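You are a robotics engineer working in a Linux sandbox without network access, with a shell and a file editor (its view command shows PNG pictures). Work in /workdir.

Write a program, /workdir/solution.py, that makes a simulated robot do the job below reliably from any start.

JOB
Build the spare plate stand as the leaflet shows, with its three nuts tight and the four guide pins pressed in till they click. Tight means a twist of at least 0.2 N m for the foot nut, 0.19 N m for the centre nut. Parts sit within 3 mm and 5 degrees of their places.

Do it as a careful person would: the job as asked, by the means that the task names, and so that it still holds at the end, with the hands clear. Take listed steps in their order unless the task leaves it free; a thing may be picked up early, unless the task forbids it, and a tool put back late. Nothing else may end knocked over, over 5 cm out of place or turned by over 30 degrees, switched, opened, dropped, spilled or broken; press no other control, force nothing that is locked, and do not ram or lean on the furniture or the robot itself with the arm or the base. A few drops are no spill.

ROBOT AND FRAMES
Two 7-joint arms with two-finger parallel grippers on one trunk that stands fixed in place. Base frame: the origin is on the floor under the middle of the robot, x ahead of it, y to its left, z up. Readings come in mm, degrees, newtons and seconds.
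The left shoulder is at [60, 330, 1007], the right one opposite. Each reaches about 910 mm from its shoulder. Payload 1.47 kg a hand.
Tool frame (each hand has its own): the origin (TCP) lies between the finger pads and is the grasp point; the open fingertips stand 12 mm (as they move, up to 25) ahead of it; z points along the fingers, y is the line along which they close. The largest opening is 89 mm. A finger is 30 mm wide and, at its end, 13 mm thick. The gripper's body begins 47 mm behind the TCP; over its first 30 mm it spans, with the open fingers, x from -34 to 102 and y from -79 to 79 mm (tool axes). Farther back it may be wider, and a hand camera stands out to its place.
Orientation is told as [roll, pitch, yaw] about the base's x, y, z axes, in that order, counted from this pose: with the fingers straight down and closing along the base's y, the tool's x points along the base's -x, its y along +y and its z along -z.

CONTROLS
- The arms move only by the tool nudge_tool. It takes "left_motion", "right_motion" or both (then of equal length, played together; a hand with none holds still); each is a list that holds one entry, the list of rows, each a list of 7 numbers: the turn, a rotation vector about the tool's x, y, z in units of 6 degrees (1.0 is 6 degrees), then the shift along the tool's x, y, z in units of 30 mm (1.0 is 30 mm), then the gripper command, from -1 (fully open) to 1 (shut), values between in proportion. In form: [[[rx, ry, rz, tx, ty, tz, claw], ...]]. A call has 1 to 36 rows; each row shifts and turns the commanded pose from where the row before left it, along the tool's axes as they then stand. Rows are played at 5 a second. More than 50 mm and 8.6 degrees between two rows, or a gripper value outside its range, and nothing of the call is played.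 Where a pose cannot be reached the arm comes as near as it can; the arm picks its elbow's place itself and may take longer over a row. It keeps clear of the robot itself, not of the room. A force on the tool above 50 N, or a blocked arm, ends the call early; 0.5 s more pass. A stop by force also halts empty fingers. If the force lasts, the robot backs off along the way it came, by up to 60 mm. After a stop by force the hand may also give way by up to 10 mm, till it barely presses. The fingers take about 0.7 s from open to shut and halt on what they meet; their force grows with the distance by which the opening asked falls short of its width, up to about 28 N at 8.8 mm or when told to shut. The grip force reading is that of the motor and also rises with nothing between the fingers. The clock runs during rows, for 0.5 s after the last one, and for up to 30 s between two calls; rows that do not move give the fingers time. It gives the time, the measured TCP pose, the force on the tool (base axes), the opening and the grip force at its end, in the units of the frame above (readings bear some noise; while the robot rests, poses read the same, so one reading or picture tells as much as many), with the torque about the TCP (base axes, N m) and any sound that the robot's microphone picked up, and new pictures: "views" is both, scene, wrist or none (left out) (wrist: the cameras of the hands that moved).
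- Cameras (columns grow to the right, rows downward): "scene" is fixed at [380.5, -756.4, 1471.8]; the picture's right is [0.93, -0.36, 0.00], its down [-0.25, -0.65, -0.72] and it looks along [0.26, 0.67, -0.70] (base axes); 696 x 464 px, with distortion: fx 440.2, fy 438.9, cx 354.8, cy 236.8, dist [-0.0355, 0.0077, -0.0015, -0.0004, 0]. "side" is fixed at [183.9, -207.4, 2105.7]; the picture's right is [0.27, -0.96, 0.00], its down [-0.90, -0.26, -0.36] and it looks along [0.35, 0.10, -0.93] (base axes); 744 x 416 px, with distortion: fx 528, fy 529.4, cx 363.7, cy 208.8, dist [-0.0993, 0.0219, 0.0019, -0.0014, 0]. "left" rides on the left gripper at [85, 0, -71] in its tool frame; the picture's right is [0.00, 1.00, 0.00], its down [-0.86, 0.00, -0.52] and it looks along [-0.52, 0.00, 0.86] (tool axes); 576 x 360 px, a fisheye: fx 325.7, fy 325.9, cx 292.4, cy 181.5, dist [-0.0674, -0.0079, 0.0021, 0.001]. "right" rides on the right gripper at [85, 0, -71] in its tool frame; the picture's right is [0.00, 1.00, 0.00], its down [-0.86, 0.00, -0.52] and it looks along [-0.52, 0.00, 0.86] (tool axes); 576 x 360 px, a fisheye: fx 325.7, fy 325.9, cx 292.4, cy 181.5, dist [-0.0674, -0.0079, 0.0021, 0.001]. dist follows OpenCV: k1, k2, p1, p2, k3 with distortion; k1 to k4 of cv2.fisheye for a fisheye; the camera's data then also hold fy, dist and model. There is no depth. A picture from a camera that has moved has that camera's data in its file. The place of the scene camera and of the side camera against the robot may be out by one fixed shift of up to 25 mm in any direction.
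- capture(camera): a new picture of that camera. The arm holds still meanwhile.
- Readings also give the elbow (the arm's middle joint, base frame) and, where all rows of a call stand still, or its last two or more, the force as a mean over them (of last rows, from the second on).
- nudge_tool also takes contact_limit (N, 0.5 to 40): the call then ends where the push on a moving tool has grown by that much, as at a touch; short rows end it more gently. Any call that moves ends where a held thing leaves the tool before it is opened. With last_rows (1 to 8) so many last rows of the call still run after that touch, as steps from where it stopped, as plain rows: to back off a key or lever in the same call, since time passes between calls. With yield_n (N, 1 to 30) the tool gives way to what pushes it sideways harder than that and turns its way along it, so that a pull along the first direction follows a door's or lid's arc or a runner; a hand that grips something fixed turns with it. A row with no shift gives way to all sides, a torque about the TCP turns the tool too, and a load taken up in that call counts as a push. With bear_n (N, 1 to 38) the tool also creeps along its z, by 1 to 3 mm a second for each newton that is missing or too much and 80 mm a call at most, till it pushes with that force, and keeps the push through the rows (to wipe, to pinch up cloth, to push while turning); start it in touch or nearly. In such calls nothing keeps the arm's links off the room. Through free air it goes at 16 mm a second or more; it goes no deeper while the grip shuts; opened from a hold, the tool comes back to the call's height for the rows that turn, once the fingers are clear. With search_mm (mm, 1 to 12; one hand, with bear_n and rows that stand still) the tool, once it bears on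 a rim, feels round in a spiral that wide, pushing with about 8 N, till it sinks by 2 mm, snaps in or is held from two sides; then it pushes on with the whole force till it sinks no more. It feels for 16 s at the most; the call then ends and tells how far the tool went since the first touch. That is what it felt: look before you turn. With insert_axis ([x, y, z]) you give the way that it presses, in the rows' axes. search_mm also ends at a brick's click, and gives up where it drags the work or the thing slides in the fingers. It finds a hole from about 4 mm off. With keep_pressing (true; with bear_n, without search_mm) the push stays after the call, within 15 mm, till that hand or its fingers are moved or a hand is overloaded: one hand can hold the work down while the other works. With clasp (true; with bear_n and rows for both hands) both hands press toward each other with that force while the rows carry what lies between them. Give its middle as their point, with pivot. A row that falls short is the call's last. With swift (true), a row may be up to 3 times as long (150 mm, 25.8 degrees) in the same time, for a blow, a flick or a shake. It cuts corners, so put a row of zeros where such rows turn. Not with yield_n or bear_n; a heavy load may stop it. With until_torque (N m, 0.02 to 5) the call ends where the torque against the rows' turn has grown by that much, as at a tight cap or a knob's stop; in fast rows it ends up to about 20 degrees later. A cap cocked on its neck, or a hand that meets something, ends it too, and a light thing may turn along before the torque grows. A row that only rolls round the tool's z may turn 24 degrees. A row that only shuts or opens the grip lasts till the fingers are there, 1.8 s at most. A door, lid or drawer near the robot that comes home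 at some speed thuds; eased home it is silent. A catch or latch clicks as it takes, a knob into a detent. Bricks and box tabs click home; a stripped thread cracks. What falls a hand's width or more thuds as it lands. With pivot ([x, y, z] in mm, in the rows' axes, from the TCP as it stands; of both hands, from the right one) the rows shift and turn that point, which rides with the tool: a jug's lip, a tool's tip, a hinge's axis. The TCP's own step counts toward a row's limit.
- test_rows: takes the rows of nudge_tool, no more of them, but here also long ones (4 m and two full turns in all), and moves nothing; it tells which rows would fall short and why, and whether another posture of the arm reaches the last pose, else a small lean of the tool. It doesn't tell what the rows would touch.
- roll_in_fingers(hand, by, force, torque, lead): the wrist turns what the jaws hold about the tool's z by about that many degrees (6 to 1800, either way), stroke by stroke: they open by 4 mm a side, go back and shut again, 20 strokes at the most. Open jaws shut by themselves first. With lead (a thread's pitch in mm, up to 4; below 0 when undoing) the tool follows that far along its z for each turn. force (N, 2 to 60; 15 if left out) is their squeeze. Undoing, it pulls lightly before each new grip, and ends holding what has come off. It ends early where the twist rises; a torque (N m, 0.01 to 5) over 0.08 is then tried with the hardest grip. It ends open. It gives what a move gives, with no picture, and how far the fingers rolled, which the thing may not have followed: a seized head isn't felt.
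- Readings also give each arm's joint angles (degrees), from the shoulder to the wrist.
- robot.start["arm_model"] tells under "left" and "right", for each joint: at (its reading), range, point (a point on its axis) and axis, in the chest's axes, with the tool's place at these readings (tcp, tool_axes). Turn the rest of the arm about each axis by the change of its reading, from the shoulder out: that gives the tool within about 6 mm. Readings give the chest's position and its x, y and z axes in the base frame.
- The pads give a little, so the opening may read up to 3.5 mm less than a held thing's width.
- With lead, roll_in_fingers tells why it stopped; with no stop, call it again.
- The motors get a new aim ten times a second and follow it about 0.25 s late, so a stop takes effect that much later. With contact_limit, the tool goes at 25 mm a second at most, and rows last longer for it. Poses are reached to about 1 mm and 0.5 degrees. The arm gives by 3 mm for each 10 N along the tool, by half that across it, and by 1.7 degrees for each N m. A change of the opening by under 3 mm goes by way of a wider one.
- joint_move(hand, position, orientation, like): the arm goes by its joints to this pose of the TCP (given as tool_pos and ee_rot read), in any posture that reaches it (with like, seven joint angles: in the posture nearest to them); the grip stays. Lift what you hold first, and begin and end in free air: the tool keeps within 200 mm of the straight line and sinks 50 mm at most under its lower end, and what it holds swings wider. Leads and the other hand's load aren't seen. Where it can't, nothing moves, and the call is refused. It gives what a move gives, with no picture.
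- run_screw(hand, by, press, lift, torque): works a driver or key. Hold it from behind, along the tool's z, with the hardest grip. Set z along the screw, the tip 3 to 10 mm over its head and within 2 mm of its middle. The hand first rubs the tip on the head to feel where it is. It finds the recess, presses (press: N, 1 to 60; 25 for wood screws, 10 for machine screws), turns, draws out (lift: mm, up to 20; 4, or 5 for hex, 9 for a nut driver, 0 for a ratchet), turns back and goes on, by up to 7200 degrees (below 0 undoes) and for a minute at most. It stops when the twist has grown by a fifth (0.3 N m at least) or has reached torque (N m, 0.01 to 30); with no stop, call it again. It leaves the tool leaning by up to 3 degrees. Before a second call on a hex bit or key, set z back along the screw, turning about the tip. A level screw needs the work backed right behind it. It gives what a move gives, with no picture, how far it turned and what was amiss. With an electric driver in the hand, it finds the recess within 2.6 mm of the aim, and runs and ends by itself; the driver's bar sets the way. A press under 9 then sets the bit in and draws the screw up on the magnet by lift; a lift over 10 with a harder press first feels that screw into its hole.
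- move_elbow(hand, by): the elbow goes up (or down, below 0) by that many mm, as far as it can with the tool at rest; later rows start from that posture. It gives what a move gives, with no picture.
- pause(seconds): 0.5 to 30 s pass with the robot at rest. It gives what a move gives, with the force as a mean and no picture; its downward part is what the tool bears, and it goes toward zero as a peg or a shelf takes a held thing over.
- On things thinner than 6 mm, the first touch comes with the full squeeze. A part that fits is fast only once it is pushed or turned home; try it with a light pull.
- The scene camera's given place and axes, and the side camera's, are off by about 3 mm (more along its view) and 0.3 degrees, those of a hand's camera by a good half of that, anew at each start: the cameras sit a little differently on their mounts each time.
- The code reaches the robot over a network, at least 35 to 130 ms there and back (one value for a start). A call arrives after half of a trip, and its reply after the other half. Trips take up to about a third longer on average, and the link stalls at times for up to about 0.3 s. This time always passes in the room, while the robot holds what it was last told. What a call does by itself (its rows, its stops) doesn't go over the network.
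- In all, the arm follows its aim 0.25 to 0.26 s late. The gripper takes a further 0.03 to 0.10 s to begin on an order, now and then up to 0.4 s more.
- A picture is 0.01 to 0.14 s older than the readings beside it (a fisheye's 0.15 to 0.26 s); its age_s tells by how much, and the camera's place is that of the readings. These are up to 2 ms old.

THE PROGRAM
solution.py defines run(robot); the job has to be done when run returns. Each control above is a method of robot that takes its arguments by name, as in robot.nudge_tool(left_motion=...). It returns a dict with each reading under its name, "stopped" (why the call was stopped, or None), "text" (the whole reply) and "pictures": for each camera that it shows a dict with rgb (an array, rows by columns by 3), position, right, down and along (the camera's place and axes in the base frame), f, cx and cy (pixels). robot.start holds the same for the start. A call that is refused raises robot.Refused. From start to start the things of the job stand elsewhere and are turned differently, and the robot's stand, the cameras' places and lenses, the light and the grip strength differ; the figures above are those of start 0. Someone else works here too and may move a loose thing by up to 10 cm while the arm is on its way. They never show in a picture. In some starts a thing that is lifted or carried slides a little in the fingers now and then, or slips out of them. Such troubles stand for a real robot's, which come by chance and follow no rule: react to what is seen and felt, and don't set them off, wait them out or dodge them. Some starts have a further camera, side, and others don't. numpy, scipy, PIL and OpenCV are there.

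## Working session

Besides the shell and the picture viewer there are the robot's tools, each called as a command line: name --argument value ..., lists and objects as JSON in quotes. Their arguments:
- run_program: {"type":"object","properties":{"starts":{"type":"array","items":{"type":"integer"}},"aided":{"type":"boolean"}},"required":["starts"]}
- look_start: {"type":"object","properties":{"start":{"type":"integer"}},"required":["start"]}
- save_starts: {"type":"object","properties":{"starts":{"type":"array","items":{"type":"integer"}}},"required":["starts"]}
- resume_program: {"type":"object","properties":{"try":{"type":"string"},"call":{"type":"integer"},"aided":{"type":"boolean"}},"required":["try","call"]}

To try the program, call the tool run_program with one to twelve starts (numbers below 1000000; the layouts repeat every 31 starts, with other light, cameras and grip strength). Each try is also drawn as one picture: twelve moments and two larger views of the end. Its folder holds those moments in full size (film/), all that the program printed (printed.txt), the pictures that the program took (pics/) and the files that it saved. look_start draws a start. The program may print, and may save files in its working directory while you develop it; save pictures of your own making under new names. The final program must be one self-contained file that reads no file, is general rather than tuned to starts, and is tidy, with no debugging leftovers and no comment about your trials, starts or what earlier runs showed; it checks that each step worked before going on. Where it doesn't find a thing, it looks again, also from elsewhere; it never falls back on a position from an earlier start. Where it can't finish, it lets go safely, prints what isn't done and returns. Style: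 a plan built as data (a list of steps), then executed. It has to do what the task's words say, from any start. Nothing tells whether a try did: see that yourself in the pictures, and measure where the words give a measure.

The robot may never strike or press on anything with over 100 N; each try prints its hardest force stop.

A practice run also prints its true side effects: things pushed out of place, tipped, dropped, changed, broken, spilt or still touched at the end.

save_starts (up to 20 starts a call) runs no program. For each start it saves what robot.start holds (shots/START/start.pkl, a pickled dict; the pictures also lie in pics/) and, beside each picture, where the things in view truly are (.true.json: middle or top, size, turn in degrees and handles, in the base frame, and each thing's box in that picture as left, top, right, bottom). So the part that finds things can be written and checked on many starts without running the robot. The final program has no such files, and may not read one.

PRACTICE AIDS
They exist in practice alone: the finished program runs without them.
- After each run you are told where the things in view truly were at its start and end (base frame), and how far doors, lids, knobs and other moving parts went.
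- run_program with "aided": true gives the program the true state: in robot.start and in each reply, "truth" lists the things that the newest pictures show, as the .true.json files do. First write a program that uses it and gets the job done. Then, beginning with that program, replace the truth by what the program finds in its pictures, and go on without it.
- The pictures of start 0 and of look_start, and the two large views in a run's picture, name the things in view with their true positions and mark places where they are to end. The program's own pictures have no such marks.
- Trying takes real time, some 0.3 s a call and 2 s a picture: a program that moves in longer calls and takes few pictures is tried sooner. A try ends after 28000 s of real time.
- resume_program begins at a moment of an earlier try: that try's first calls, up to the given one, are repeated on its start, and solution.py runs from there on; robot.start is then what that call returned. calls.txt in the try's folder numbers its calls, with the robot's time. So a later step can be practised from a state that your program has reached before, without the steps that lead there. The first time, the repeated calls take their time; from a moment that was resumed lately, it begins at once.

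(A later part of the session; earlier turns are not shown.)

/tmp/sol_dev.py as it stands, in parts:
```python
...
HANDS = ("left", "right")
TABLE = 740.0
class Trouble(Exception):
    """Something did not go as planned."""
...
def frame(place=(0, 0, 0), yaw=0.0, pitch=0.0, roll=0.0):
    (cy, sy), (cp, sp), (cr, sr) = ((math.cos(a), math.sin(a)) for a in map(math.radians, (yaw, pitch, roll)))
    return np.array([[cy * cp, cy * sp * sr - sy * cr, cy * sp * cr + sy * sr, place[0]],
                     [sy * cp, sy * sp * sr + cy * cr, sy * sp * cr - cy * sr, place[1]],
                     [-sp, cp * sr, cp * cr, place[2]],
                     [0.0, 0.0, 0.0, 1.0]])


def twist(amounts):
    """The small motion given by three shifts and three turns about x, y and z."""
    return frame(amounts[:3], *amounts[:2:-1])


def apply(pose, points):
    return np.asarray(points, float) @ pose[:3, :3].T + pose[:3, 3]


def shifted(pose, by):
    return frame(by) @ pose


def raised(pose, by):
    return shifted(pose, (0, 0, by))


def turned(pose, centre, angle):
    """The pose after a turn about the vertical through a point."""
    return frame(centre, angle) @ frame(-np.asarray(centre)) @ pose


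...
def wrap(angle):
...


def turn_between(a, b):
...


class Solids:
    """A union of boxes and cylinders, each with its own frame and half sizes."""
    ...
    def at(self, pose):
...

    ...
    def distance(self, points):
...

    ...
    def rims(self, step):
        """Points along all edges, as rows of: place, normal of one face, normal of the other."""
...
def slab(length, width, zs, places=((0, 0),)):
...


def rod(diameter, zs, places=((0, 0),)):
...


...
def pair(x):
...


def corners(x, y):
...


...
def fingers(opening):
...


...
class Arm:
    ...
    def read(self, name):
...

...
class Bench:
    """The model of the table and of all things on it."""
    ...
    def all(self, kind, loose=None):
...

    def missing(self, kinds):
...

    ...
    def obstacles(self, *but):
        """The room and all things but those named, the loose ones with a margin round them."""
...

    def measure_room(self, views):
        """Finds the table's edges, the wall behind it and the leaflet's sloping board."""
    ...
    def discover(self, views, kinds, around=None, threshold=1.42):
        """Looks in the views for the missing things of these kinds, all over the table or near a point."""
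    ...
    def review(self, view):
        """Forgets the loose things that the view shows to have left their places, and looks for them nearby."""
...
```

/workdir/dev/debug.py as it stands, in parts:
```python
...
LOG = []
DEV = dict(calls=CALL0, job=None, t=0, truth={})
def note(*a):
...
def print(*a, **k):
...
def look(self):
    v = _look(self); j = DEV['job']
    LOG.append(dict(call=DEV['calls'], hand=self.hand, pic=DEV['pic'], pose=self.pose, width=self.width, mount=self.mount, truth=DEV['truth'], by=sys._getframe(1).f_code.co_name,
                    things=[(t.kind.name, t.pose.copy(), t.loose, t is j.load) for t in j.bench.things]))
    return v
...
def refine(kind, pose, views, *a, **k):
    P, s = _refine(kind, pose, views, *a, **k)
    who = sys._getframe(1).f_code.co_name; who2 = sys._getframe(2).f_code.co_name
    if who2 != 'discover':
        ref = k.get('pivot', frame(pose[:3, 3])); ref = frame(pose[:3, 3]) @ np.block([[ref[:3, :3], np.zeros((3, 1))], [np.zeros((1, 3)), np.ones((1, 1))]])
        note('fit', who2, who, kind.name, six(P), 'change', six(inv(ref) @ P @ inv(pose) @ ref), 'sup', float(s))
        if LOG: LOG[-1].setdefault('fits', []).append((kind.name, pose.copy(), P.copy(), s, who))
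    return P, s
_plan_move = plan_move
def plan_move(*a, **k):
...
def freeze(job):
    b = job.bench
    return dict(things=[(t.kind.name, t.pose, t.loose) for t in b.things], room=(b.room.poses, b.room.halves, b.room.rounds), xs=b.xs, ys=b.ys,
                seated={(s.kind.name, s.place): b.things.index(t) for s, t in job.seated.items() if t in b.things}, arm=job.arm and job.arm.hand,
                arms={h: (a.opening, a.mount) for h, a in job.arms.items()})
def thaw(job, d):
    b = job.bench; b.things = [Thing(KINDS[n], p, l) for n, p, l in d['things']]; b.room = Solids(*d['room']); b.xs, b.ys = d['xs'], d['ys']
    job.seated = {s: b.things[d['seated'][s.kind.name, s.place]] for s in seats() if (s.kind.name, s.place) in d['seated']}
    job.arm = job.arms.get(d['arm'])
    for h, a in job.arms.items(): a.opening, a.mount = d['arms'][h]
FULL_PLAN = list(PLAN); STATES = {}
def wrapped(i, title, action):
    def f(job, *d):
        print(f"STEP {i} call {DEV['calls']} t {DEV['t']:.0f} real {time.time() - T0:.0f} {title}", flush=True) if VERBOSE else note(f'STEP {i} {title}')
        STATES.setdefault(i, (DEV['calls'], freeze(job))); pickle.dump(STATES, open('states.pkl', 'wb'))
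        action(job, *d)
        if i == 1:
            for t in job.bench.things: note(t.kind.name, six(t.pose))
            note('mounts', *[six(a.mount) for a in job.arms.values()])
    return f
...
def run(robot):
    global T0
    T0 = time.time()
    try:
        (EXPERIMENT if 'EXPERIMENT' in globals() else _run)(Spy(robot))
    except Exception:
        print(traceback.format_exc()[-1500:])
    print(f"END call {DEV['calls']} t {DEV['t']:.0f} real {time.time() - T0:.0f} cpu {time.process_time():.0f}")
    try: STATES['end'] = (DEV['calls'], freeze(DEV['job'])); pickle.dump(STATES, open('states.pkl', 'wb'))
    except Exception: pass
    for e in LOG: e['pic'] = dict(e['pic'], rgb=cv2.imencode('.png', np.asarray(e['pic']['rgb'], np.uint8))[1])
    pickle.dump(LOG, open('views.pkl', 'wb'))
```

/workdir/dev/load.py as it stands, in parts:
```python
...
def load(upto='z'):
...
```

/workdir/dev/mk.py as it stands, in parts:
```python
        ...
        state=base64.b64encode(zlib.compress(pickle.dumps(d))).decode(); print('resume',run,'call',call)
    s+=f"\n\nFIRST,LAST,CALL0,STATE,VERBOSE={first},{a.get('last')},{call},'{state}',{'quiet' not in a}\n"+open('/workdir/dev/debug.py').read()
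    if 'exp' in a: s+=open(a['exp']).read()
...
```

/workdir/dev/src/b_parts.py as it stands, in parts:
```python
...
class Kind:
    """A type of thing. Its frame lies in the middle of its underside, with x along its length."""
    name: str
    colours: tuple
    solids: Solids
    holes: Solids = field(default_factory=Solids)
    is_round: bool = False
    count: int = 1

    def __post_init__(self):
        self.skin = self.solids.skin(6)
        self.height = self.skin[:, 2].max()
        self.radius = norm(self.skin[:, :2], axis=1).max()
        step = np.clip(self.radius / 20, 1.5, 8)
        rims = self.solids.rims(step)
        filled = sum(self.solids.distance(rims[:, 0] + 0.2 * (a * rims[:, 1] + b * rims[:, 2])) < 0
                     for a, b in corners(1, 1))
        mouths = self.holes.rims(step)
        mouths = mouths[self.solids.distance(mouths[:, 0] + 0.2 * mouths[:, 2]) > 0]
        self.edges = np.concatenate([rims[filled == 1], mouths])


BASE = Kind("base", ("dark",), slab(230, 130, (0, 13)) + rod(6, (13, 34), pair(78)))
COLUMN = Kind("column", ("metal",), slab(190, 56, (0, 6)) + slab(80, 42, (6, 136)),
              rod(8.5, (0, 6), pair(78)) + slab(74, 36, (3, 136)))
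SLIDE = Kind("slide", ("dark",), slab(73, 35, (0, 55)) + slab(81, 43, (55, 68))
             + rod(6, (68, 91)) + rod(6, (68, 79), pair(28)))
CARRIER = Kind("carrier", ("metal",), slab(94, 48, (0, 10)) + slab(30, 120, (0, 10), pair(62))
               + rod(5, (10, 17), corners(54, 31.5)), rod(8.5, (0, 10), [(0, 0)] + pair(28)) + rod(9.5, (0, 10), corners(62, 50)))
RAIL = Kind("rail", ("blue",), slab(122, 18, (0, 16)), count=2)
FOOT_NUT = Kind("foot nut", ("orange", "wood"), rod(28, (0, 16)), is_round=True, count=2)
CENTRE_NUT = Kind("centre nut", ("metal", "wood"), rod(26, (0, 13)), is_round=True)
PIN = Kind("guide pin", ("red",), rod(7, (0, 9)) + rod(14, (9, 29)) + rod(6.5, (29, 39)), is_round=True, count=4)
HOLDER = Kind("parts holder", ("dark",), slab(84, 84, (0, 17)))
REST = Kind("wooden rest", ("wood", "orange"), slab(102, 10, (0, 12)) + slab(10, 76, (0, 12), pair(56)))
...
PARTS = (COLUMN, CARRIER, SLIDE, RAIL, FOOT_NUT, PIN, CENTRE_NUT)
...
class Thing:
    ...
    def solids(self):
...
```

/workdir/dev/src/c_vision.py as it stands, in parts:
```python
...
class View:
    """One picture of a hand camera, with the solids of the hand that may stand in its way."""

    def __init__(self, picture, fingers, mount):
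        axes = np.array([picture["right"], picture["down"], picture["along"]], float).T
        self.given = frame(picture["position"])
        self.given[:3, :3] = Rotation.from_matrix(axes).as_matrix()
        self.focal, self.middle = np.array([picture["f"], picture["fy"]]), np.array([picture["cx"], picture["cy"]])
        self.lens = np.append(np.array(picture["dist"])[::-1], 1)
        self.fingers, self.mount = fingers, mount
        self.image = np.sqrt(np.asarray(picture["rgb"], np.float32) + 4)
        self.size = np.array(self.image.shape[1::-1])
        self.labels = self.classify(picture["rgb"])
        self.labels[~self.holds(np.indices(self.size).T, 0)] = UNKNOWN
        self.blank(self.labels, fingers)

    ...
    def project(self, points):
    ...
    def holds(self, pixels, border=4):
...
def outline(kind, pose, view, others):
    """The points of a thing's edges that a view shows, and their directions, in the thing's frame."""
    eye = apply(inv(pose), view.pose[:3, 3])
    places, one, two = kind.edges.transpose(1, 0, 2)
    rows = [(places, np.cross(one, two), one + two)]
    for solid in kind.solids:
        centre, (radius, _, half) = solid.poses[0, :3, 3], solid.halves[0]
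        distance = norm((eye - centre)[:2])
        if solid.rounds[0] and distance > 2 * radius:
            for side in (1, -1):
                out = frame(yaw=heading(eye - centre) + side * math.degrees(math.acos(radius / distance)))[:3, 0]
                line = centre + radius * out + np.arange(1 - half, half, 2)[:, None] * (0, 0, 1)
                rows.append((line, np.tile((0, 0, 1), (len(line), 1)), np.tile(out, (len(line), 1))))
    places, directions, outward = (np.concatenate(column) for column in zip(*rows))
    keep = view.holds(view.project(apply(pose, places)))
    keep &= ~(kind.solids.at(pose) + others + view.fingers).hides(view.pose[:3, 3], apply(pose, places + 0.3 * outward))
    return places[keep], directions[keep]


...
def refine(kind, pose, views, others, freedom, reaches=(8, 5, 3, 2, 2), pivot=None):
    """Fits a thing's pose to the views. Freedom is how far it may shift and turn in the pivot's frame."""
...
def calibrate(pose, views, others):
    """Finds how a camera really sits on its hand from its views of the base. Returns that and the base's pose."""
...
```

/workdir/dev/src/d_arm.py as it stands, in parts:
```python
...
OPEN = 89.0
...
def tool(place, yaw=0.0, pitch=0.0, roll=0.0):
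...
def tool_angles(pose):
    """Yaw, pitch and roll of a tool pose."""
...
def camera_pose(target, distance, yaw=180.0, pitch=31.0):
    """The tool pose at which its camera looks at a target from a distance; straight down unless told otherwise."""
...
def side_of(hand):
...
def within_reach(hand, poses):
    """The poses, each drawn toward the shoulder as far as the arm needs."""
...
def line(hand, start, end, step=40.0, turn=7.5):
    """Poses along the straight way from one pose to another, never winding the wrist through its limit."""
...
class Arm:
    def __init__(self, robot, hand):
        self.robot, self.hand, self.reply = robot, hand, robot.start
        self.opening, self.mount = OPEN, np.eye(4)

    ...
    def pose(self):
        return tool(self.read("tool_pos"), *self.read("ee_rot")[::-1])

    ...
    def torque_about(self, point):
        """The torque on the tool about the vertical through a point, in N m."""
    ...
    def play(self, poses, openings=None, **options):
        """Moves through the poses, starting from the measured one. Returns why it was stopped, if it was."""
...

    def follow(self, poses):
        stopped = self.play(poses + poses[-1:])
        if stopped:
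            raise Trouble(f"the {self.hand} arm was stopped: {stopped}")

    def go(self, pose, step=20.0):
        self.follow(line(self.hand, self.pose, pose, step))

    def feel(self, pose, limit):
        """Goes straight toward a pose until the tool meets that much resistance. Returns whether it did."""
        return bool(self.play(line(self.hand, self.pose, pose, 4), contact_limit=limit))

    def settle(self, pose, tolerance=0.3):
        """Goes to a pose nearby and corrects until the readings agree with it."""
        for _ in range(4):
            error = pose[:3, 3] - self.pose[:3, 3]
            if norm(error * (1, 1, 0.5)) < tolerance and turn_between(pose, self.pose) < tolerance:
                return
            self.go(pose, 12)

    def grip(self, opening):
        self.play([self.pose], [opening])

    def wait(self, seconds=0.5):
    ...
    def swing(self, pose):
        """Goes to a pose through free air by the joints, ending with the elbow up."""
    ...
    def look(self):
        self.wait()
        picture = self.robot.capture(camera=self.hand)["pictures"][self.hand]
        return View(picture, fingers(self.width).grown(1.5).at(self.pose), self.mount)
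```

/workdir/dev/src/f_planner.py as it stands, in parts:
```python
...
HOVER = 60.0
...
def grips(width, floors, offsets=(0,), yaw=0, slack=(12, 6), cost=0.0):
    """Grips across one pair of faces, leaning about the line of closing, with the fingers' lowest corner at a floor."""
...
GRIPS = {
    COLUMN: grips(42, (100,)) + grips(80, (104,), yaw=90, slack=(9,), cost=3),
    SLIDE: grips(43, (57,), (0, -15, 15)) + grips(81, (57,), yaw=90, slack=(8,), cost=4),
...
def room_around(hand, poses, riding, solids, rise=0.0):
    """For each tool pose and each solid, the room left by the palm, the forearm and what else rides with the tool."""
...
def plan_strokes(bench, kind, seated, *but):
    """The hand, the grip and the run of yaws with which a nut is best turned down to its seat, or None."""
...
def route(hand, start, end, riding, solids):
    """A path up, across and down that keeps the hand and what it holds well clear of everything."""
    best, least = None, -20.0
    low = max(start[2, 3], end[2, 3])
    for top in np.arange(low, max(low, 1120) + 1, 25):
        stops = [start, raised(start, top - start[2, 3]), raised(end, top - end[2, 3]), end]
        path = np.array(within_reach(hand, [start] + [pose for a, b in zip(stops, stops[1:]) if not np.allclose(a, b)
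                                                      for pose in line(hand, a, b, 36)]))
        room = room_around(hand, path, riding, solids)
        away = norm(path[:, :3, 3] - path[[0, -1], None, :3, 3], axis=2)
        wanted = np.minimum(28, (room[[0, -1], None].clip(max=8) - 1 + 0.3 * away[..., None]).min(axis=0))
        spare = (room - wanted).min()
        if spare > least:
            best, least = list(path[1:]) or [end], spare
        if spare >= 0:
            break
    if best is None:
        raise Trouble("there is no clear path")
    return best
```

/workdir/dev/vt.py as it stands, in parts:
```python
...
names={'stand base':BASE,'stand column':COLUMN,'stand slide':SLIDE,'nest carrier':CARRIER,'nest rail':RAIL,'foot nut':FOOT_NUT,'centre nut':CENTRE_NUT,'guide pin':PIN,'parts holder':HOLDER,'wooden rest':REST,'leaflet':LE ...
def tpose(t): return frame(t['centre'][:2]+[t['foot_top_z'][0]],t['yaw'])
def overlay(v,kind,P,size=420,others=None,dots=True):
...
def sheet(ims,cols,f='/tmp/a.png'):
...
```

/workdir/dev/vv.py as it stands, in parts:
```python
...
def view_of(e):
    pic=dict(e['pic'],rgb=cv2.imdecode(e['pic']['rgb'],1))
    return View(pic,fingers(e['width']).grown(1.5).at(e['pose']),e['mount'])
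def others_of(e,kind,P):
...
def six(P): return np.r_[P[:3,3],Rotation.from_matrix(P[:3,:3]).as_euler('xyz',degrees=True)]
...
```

```bash
cd /workdir; python - <<'E'
p='dev/src/b_parts.py'; s=open(p).read()
s=s.replace('''    count: int = 1

''','''    count: int = 1
    bevel: float = 0.0
    faint: Solids = field(default_factory=Solids)

''')
s=s.replace('''        mouths = self.holes.rims(step)''','''        rims[:, 0] -= self.bevel * (rims[:, 1] + rims[:, 2])
        mouths = self.holes.rims(step)''')
s=s.replace('''        self.edges = np.concatenate([rims[filled == 1], mouths])''','''        edges = np.concatenate([rims[filled == 1], mouths])
        self.edges = edges[self.faint.distance(edges[:, 0]) > 0]''')
s=s.replace('+ rod(6, (13, 34), pair(78)))','+ rod(6, (13, 34), pair(78)), bevel=0.3)')
s=s.replace('''FOOT_NUT = Kind("foot nut", ("orange", "wood"), rod(28, (0, 16)), is_round=True, count=2)
CENTRE_NUT = Kind("centre nut", ("metal", "wood"), rod(26, (0, 13)), is_round=True)
''','''FOOT_NUT = Kind("foot nut", ("orange", "wood"), rod(25.3, (0, 16)) + rod(27.4, (1, 15)), rod(7.2, (0, 16)) + rod(10.6, (0, 16)),
                is_round=True, count=2, faint=rod(30, (14, 15.5)) + rod(30, (-1, 0.5)))
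CENTRE_NUT = Kind("centre nut", ("metal", "wood"), rod(23.2, (0, 13)) + rod(25.6, (1, 12)), rod(7.2, (0, 13)) + rod(10.6, (0, 13)),
                  is_round=True, faint=rod(30, (11, 12.5)) + rod(30, (-1, 0.5)))
''')
open(p,'w').write(s)
p='dev/src/c_vision.py'; s=open(p).read()
s=s.replace("places + 0.3 * outward","places + (0.3 + kind.bevel) * outward")
open(p,'w').write(s)
E
cat > /tmp/c7.py <<'E'
exec(open('/workdir/dev/vv.py').read().split("if __name__")[0])
ims=[]
for run in ('011_start25',):
    out,tr=pickle.load(open(f'/workdir/runs/{run}/data.pkl','rb'))
    B=tpose([t for t in tr if t['name']=='stand base'][0])
    for h in HANDS:
        V=[View(o[2],fingers(o[4]).at(o[3]),np.eye(4)) for o in out if o[0]=='cal' and o[1]==h]
        m,P,s=calibrate(B,V,Solids())
        for n in sys.argv[1:]:
            W=[View(o[2],fingers(o[4]).at(o[3]),m) for o in out if o[0]==n and o[1]==h]
            if not W: continue
            t=min([t for t in tr if t['name']==n],key=lambda t:t['centre'][0]); k=names[n]
            Q=tpose(t); fr=(3,3,0,0,0,3)
            if k is CARRIER: Q[2,3]=t['centre'][2]-8.5; Q,s=refine(k,Q,W,Solids(),(5,5,5,6,6,3),(14,10,8,6,4)); fr=(3,3,3,3,3,3)
            Q,s=refine(k,Q,W,Solids(),fr,(6,4,3,2,2)); print(n,six(Q),s,t)
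            for w in W: ims.append(overlay(w,k,Q,680))
sheet(ims,3)
E
OMP_NUM_THREADS=1 python /tmp/c7.py 'stand slide' 'guide pin'
```

```text
stand slide [499.34 223.99 740.     0.     0.    81.78] 0.7181818181818181 {'name': 'stand slide', 'centre': [500.0, 224.0, 785.0], 'size': [81.0, 43.0, 91.0], 'yaw': 82.0, 'tilt': 0, 'foot_top_z': [740.0, 831.0]}
guide pin [ 441.89 -437.24  740.      0.      0.     91.  ] 0.7798507462686567 {'name': 'guide pin', 'centre': [442.0, -437.0, 759.0], 'size': [14.0, 14.0, 39.0], 'yaw': 91.0, 'tilt': 0, 'foot_top_z': [740.0, 779.0]}
```

View /tmp/a.png

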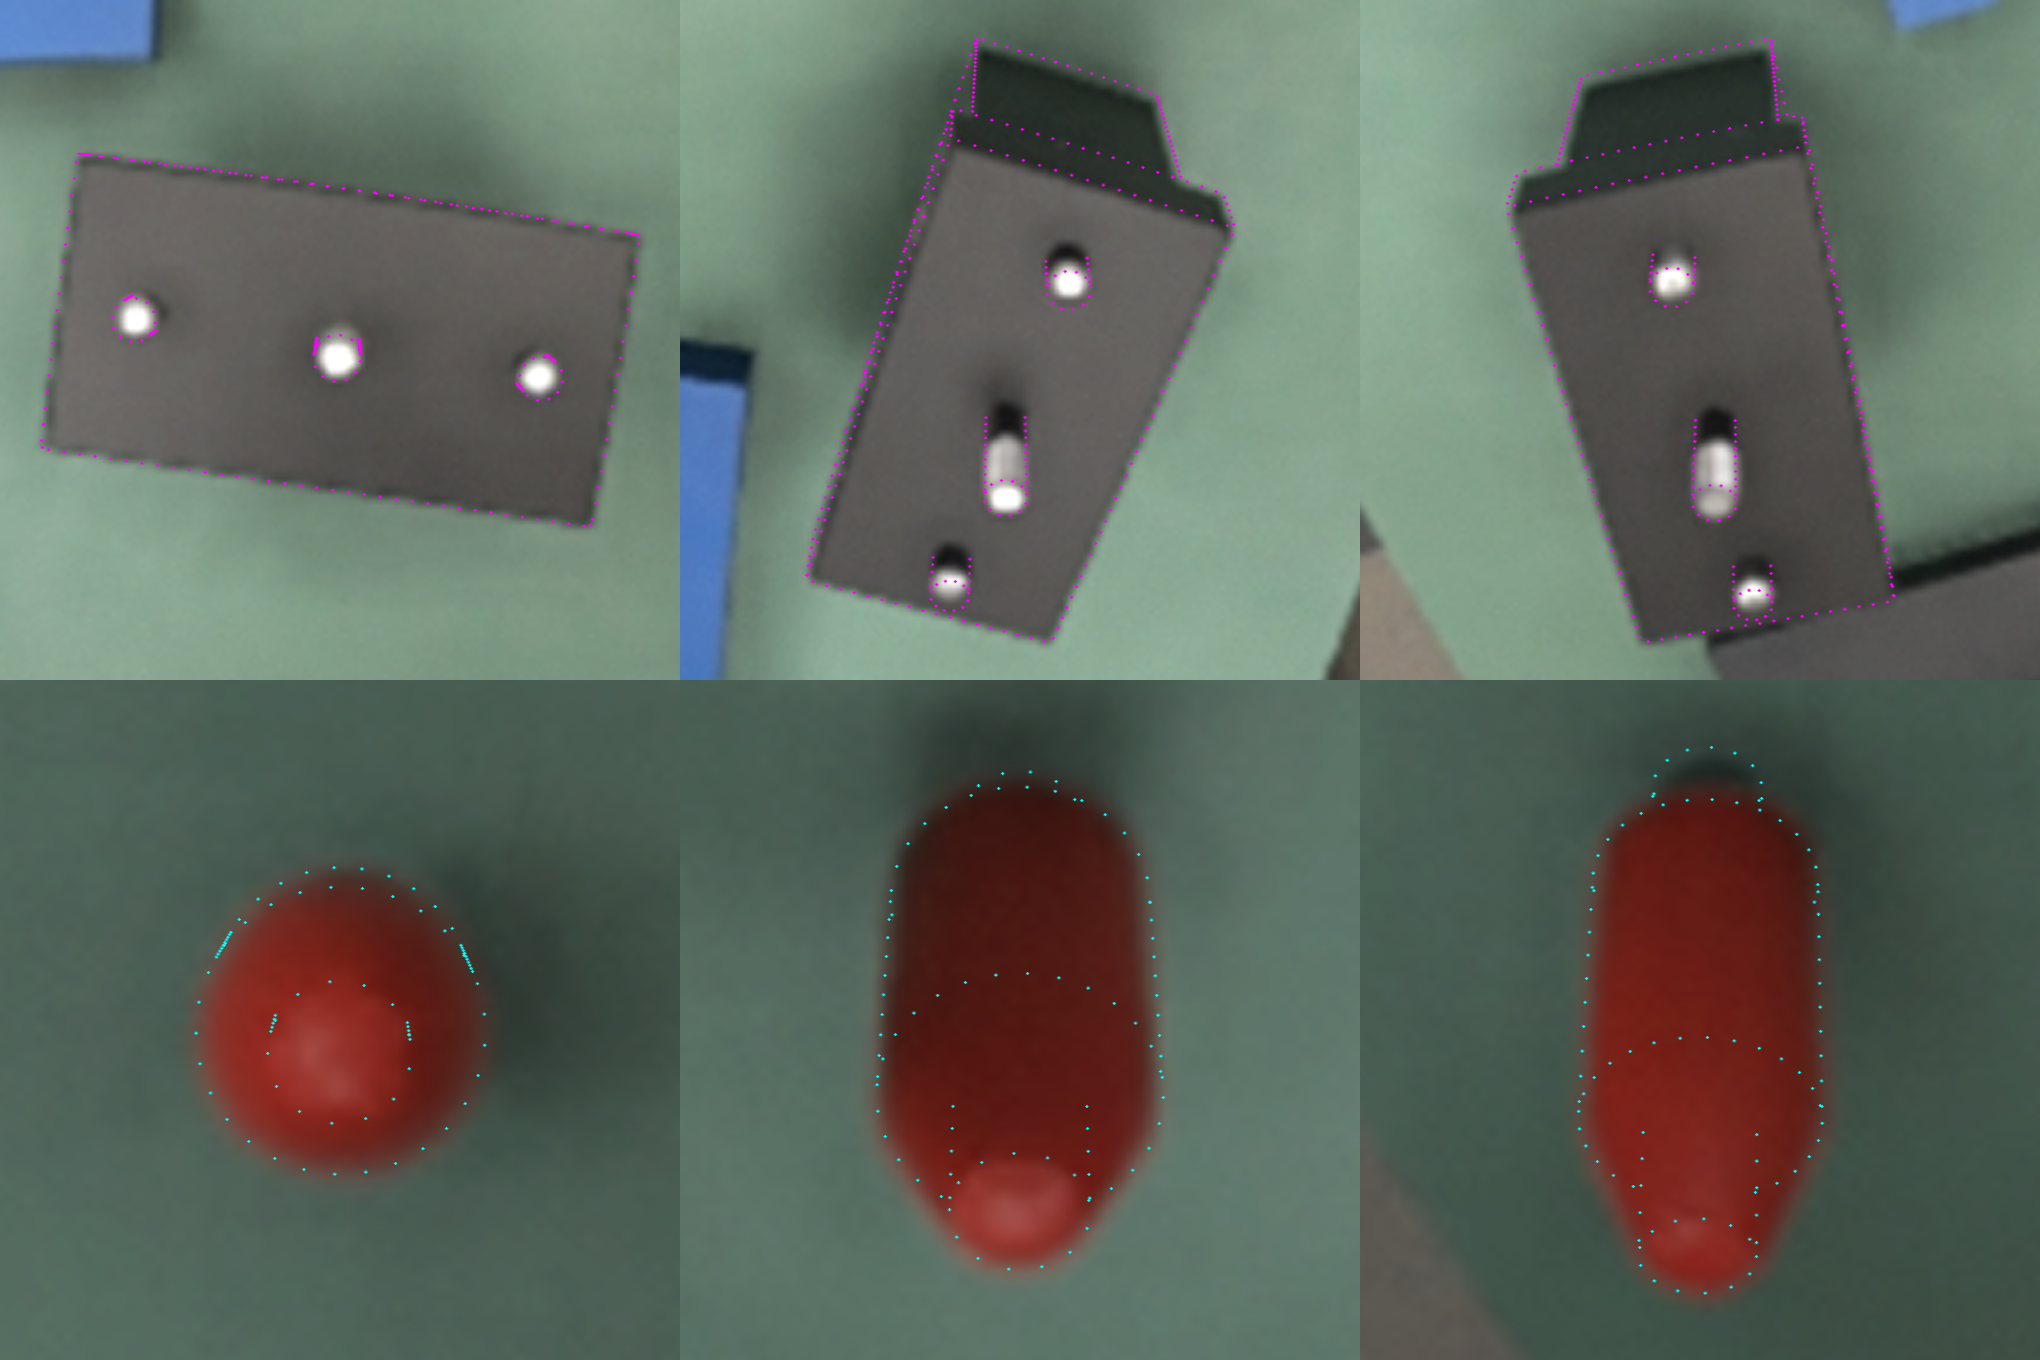

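```bash
cd /workdir; python - <<'E'
p='dev/src/b_parts.py'; s=open(p).read()
s=s.replace('''        edges = np.concatenate([rims[filled == 1], mouths])
        self.edges = edges[self.faint.distance(edges[:, 0]) > 0]''','''        self.edges = np.concatenate([rims[filled == 1], mouths])''')
s=s.replace('''             + rod(6, (68, 91)) + rod(6, (68, 79), pair(28)))''','''             + rod(6, (68, 91)) + rod(6, (68, 76), pair(28)), faint=slab(80, 40, (-1, 3)))''')
s=s.replace('''rod(7, (0, 9)) + rod(14, (9, 29)) + rod(6.5, (29, 39)), is_round=True, count=4)''','''rod(7, (0, 8)) + rod(14, (8, 29)) + rod(6.5, (29, 39)), is_round=True, count=4,
           faint=rod(16, (28.5, 38.5)) + rod(16, (-1, 2)))''')
open(p,'w').write(s)
p='dev/src/c_vision.py'; s=open(p).read()
s=s.replace("    keep = view.holds(view.project(apply(pose, places)))\n","    keep = view.holds(view.project(apply(pose, places))) & (kind.faint.distance(places) > 0)\n")
s=s.replace('''    def __init__(self, picture, fingers, mount):''','''    def __init__(self, picture, fingers, mount, offset=0.0):''')
s=s.replace('''frame(picture["position"])''','''frame(np.add(picture["position"], offset))''')
open(p,'w').write(s)
p='dev/src/d_arm.py'; s=open(p).read()
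s=s.replace("self.opening, self.mount = OPEN, np.eye(4)","self.opening, self.mount, self.offset = OPEN, np.eye(4), np.zeros(3)")
s=s.replace('tool(self.read("tool_pos"), *','tool(self.read("tool_pos") + self.offset, *')
s=s.replace(".at(self.pose), self.mount)",".at(self.pose), self.mount, self.offset)")
a=s.index("    def follow("); b=s.index("    def grip(")
s=s[:a]+'''    def follow(self, poses):
        stopped = self.play(poses)
        if stopped:
            raise Trouble(f"the {self.hand} arm was {stopped}")

    def go(self, pose, step=20.0):
        self.follow(line(self.hand, self.pose, pose, step))

    def feel(self, pose, limit):
        """Goes straight toward a pose until the tool meets that much resistance. Returns whether it did."""
        return bool(self.play(line(self.hand, self.pose, pose, 15), contact_limit=limit))

    def settle(self, pose, tolerance, point=(0, 0, 0)):
        """Goes to a pose nearby, and again while a point that rides with the tool reads too far off."""
        for _ in range(3):
            if norm((apply(pose, point) - apply(self.pose, point)) * (1, 1, 0.6)) > tolerance or turn_between(pose, self.pose) > 1:
                self.go(pose)

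'''+s[b:]
open(p,'w').write(s)
p='dev/src/f_planner.py'; s=open(p).read()
s=s.replace("COLUMN: grips(42, (100,))","COLUMN: grips(42, (85, 100))")
s=s.replace('''    best, least = None, -20.0
''','''    if room_around(hand, end[None], riding, solids).min() < -2:
        raise Trouble("there is no room for the hand")
    best, least = None, -20.0
''')
open(p,'w').write(s)
p='dev/debug.py'; s=open(p).read()
s=s.replace("(a.opening, a.mount) for","(a.opening, a.mount, a.offset) for").replace("a.opening, a.mount = d","a.opening, a.mount, a.offset = d").replace("mount=self.mount,","mount=self.mount, offset=self.offset,")
s=s.replace("if who2 != 'discover':","if who2 != 'discover' and who != 'see_load' and who2 != 'see_load':")
s=s.replace('''_plan_move =''','''_see = Job.see_load
def see_load(self, view, guess, *a, **k):
    P, s = _see(self, view, guess, *a, **k); ref = self.arm.pose.copy(); ref[:3, 3] = guess[:3, 3]
    tr = [(t['centre'], t['yaw'], t['tilt']) for t in DEV['truth'] or [] if t['name'].split()[-1] == self.load.kind.name.split()[-1] and norm(np.array(t['centre']) - apply(P, (0, 0, self.load.kind.height / 2))) < 25]
    note('load', self.load.kind.name, six(P), 'change', six(inv(ref) @ P @ inv(guess) @ ref), 'sup', float(s), 'mid', apply(P, (0, 0, self.load.kind.height / 2)), *tr)
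    LOG[-1].setdefault('fits', []).append((self.load.kind.name, guess.copy(), P.copy(), s, 'load'))
    return P, s
Job.see_load = see_load
_plan_move =''')
s=s.replace("note('mounts', *[six(a.mount) for a in job.arms.values()])","note('mounts', *[np.r_[six(a.mount), a.offset] for a in job.arms.values()])")
open(p,'w').write(s)
p='dev/vv.py'; s=open(p).read()
s=s.replace("e['mount'])","e['mount'],e.get('offset',0))")
open(p,'w').write(s)
E
cat > dev/src/g_job.py <<'E'


# ---------------------------------------------------------------- the work

@dataclass(eq=False)
class Seat:
    """A part's place on its parent, the height above that at which the two meet, and that at which it rests when set down."""
    kind: Kind
    parent: Kind
    place: tuple
    entry: float
    proud: float = 0.0


HIGH_LOOKOUTS = ((620, 330), (620, -330), (560, 100), (560, -100), (700, 450), (700, -450))
LOOKOUTS = {"left": ((60, 340), (170, 220), (150, 20), (20, 130)), "right": ((20, -450), (0, -280), (110, -130))}
SCATTER = ((0, 0), (0, 0), (1.2, 0), (-1.2, 0), (0, 1.2), (0, -1.2))


class Job:
    def __init__(self, robot):
        self.arms = {hand: Arm(robot, hand) for hand in HANDS}
        self.arm, self.bench, self.seated = None, Bench(), {}
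        self.load = self.grasp = self.last_seen = None

    # ---- getting about

    def use(self, hand):
        if self.arm and self.arm.hand != hand:
            self.park()
        self.arm = self.arms[hand]
        return self.arm

    def park(self):
        self.arm.opening = OPEN
        self.travel(tool((400, 450 * side_of(self.arm.hand), 1080), 180))

    def travel(self, pose):
        arm, riding = self.arm, fingers(max(self.arm.opening, self.arm.width))
        if self.load:
            riding += self.load.kind.solids.at(inv(self.grasp))
        arm.follow(route(arm.hand, arm.pose, pose, riding, self.bench.obstacles(self.load)))

    def look_from(self, hand, pose):
        self.use(hand).opening = OPEN
        self.travel(within_reach(hand, [pose])[0])
        return self.arm.look()

    # ---- finding things

    @property
    def base(self):
        return self.bench.all(BASE)[0]

    def lookout(self, offset):
        return camera_pose(self.base.place + (*offset, 0), 400)

    def find_base(self):
        views = []
        for x, y in HIGH_LOOKOUTS:
            arm, pose = self.arms["left" if y > 0 else "right"], camera_pose((x, y, TABLE), 540)
            if len(views) < 2:
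                arm.swing(pose)
                views.append(arm.look())
            else:
                views.append(self.look_from(arm.hand, pose))
            if len(views) > 1:
                self.bench = Bench()
                self.bench.measure_room(views)
                self.bench.discover(views, [BASE])
                if self.bench.all(BASE):
                    return
        raise Trouble("the base is nowhere to be seen")

    def survey(self):
        """Looks over the whole table, checks each arm and its camera against the base, and finds all things."""
        views, base = [], self.base
        for hand, offsets in LOOKOUTS.items():
            side = side_of(hand)
            poses = [self.lookout(offset) for offset in offsets]
            poses += [camera_pose(base.place + (0, 30 * side, 13), 280, 180 + turn * side, pitch)
                      for turn, pitch in ((0, 5), (90, 15), (-90, 15))]
            own = [self.look_from(hand, pose) for pose in poses]
            mount, pose, support = calibrate(base.pose, own, Solids())
            if support < 0.5:
                raise Trouble(f"the {hand} camera does not show the base clearly")
            base.pose = base.pose if views else pose
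            self.arm.mount, self.arm.offset = mount, self.arm.offset + base.place - pose[:3, 3]
            for view in own:
                view.mount, view.given = mount, shifted(view.given, base.place - pose[:3, 3])
            views += own
        self.bench.discover(views, (COLUMN, CARRIER, SLIDE, HOLDER, REST, RAIL, FOOT_NUT, PIN, CENTRE_NUT))

    def search(self):
        """Looks again, from one place after another, for any part whose place is not known."""
        views = []
        places = [(hand, offset) for hand, offsets in LOOKOUTS.items() for offset in offsets]
        near = self.arm.pose[:2, 3] - self.base.place[:2]
        for hand, offset in sorted(places, key=lambda place: (self.arms[place[0]] is not self.arm, norm(place[1] - near))):
            if not self.bench.missing(PARTS):
                return
            views.append(self.look_from(hand, self.lookout(offset)))
            self.bench.review(views[-1])
            self.bench.discover(views, self.bench.missing(PARTS))

    # ---- picking up

    def approach(self, move):
        """Brings the open hand round the part. Returns False if things are no longer where the plan took them to be."""
        thing, arm = move.thing, self.use(move.hand)
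        arm.opening = move.grip.opening
        self.travel(raised(thing.pose @ move.held, HOVER))
        view = arm.look()
        if self.bench.review(view):
            return False
        pose, support = self.bench.fit(thing, [view], 6)
        if support < 0.5:
            self.bench.things.remove(thing)
            return False
        shift, thing.pose = np.abs(apply(pose, thing.kind.skin) - apply(thing.pose, thing.kind.skin)).max(), pose
        if shift > 4:
            return False
        target = thing.pose @ move.held
        for height in (HOVER / 2, 4):
            if arm.feel(raised(target, height), 8):
                raise Trouble(f"the hand met something on its way down to the {thing.kind.name}")
        arm.settle(target, 1.0)
        return True

    def take(self, move):
        """Shuts the hand on the part, lifts it a little and sees how it sits between the fingers."""
        thing, arm = move.thing, self.arm
        arm.grip(0)
        if not -5 < arm.width - move.grip.width < 2.5:
            self.bench.things.remove(thing)
            raise Trouble(f"the fingers did not get hold of the {thing.kind.name}")
        self.load, self.grasp = thing, move.held
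        self.check_load(arm.look())
        arm.go(raised(arm.pose, 25), 12)

    def see_load(self, view, guess):
        """The pose of the load in a view, which may have slid or turned between the fingers."""
        kind, others, pivot = self.load.kind, self.bench.solids(self.load), self.arm.pose
        fits = [refine(kind, pivot @ twist((x, 0, z, 0, 0, 0)) @ inv(pivot) @ guess, [view], others,
                       (3, 0.5, 3, 0.5, 3, 1), (12, 8, 5, 3, 2, 2), pivot) for x, z in ((0, 0), (0, 4), (4, 2), (-4, 2), (0, 8), (0, -4))]
        return max(fits, key=lambda fit: fit[1] - 0.004 * norm(fit[0][:3, 3] - guess[:3, 3]))

    def check_load(self, view):
        self.load.pose, support = self.see_load(view, self.arm.pose @ inv(self.grasp))
        self.grasp = inv(self.load.pose) @ self.arm.pose

    # ---- setting down

    def take_aim(self, parent):
        """Sees in one picture how the load sits in the hand and where its parent stands."""
        view = self.arm.look()
        self.check_load(view)
        if parent.kind is not BASE:
            parent.pose, _ = refine(parent.kind, parent.pose, [view], self.bench.solids(parent), (1, 1, 0.3, 0.05, 0.05, 1), (6, 4, 3, 2, 2))

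    def let_go(self, opening, rise):
        arm = self.arm
        self.load.pose, self.load = arm.pose @ inv(self.grasp), None
        arm.grip(opening)
        arm.go(raised(arm.pose, rise))

    def set_aside(self, move):
        arm, thing = self.arm, self.load
        self.travel(raised(move.goal, 25) @ self.grasp)
        self.check_load(arm.look())
        arm.go(raised(move.goal, 8) @ self.grasp)
        arm.feel(raised(move.goal, -3) @ self.grasp, 4)
        self.let_go(move.grip.opening, HOVER)
        thing.pose = move.goal

    def set_in(self, move, seat):
        arm, thing, parent = self.arm, self.load, self.bench.all(seat.parent)[0]
        inside = inv(parent.pose) @ move.goal

        def over(height, offset=(0, 0)):
            return shifted(parent.pose @ inside, (*offset, height)) @ self.grasp

        def height():
            return (arm.pose @ inv(self.grasp) - parent.pose @ inside)[2, 3]

        self.travel(over(seat.entry + 22))
        self.take_aim(parent)
        for offset in SCATTER:
            arm.go(over(seat.entry + 9))
            self.take_aim(parent)
            arm.settle(over(seat.entry + 4, offset), 0.7, inv(self.grasp)[:3, 3])
            note("error", (arm.pose @ inv(self.grasp) - parent.pose @ inside)[:3, 3])
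            arm.feel(over(max(seat.entry - 7, seat.proud - 3), offset), 8)
            note("height", height())
            for _ in range(6):
                before = height()
                if not seat.proud + 1 < before < seat.entry - 2.5:
                    break
                arm.feel(raised(arm.pose, seat.proud - 3 - before), 10)
                note("height", height())
                if height() > before - 0.5:
                    break
            if height() < seat.proud + 2:
                self.let_go(move.grip.opening, seat.entry + 20)
                thing.pose, thing.loose, self.seated[seat] = raised(parent.pose @ inside, seat.proud), False, thing
                view = arm.look()
                thing.pose, support = refine(thing.kind, thing.pose, [view], self.bench.solids(thing), (1, 1, 0.3, 0.05, 0.05, 1), (6, 4, 3, 2, 2))
                return
        raise Trouble(f"the {thing.kind.name} does not go into its place")

    def carry_out(self, move, seat=None):
        if self.approach(move):
            self.take(move)
            if move.purpose == "fit":
                self.set_in(move, seat)
            else:
                self.set_aside(move)

    def recover(self):
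        """After trouble: puts down what the hand still holds and gets clear."""
        arm = self.arm
        if self.load and arm.width < 5:
            self.bench.things.remove(self.load)
            self.load = None
            note("DROP", [(t["name"], t["centre"], t["tilt"]) for t in (arm.look(), DEV["truth"])[1] or []])
        if self.load:
            raise RuntimeError("holding")
        arm.go(raised(arm.pose, 30))

    # ---- the steps

    def place_of(self, seat):
        return self.bench.all(seat.parent)[0].pose @ frame(seat.place)

    def fit(self, seat):
        for _ in range(8):
            self.search()
            move = plan_move(self.bench, self.bench.all(seat.kind, loose=True), self.place_of(seat), seat.entry + 20)
            if move is None:
                raise Trouble(f"no {seat.kind.name} can be reached")
            self.carry_out(move, seat)
            if seat in self.seated:
                return
        raise Trouble(f"the {seat.kind.name} is still not in its place")

    def tighten(self, seat):
        nut, place = self.seated[seat], self.place_of(seat)
        hand, grip, first, last = plan_strokes(self.bench, seat.kind, place, nut)
        arm, height = self.use(hand), seat.proud

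        def sweep(start, end, step):
            return [frame(place[:3, 3] + (0, 0, height), yaw) @ grip.pose
                    for yaw in np.linspace(start, end, math.ceil(abs(start - end) / step) + 1)]

        arm.opening = grip.opening
        self.travel(raised(sweep(first, last, 8)[0], 25))
        arm.feel(sweep(first, last, 8)[0], 8)
        for stroke in range(80):
            poses = sweep(first, last, 8)
            stopped = arm.play(poses[:1] + poses, [grip.opening] + [0] * len(poses), until_torque=0.3)
            if stopped or -arm.torque_about(place[:3, 3]) > 0.15:
                arm.wait()
                note("torque", stroke, arm.torque_about(place[:3, 3]), tool_angles(arm.pose)[0], arm.force)
                if -arm.torque_about(place[:3, 3]) > 0.15:
                    break
            here = first + wrap(tool_angles(arm.pose)[0] - first)
            height = max(0, height - (first - here) / 360)
            poses = [arm.pose] + sweep(here, first, 20)[1:]
            arm.play(poses, [grip.opening] * len(poses), swift=True)
        for _ in range(10):
            if -arm.torque_about(place[:3, 3]) > 0.5:
                break
            arm.play([turned(arm.pose, place[:3, 3], -2)])
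            arm.wait()
            note("torque", arm.torque_about(place[:3, 3]), tool_angles(arm.pose)[0], arm.force)
        nut.pose = place
        arm.grip(grip.opening)
        arm.go(raised(arm.pose, 30))


COLUMN_SEAT = Seat(COLUMN, BASE, (0, 0, 13), 21)
FOOT_NUT_SEATS = [Seat(FOOT_NUT, BASE, (x, y, 19), 15, 6) for x, y in pair(78)]
SLIDE_SEAT = Seat(SLIDE, COLUMN, (0, 0, 81), 55)
CARRIER_SEAT = Seat(CARRIER, SLIDE, (0, 0, 68), 23)
CENTRE_NUT_SEAT = Seat(CENTRE_NUT, SLIDE, (0, 0, 78), 13, 5)
RAIL_SEATS = [Seat(RAIL, CARRIER, (0, y, 10), 7) for y in (31.5, -31.5)]
PIN_SEATS = [Seat(PIN, CARRIER, (x, y, 2), 8, 3) for x, y in corners(62, 50)]

PLAN = [
    ("find the base", Job.find_base),
    ("find the parts", Job.survey),
    ("set the column on the base", Job.fit, COLUMN_SEAT),
    ("put on a foot nut", Job.fit, FOOT_NUT_SEATS[0]),
    ("tighten a foot nut", Job.tighten, FOOT_NUT_SEATS[0]),
    ("put on a foot nut", Job.fit, FOOT_NUT_SEATS[1]),
    ("tighten a foot nut", Job.tighten, FOOT_NUT_SEATS[1]),
    ("put the slide in the column", Job.fit, SLIDE_SEAT),
    ("lay the carrier on the slide", Job.fit, CARRIER_SEAT),
    ("put on the centre nut", Job.fit, CENTRE_NUT_SEAT),
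    ("tighten the centre nut", Job.tighten, CENTRE_NUT_SEAT),
    ("lay a rail", Job.fit, RAIL_SEATS[0]),
    ("lay a rail", Job.fit, RAIL_SEATS[1]),
    ("put in a pin", Job.fit, PIN_SEATS[0]),
]


def run(robot):
    job = Job(robot)
    for title, action, *details in PLAN:
        for _ in range(3):
            try:
                action(job, *details)
                break
            except Trouble as trouble:
                print(f"{title}: {trouble}")
                job.recover()
        else:
            return
E
sed -i 's/print(traceback.format_exc()\[-1500:\])/print(traceback.format_exc()[-500:])/' dev/debug.py; python dev/mk.py
```

```text
(no output)
```

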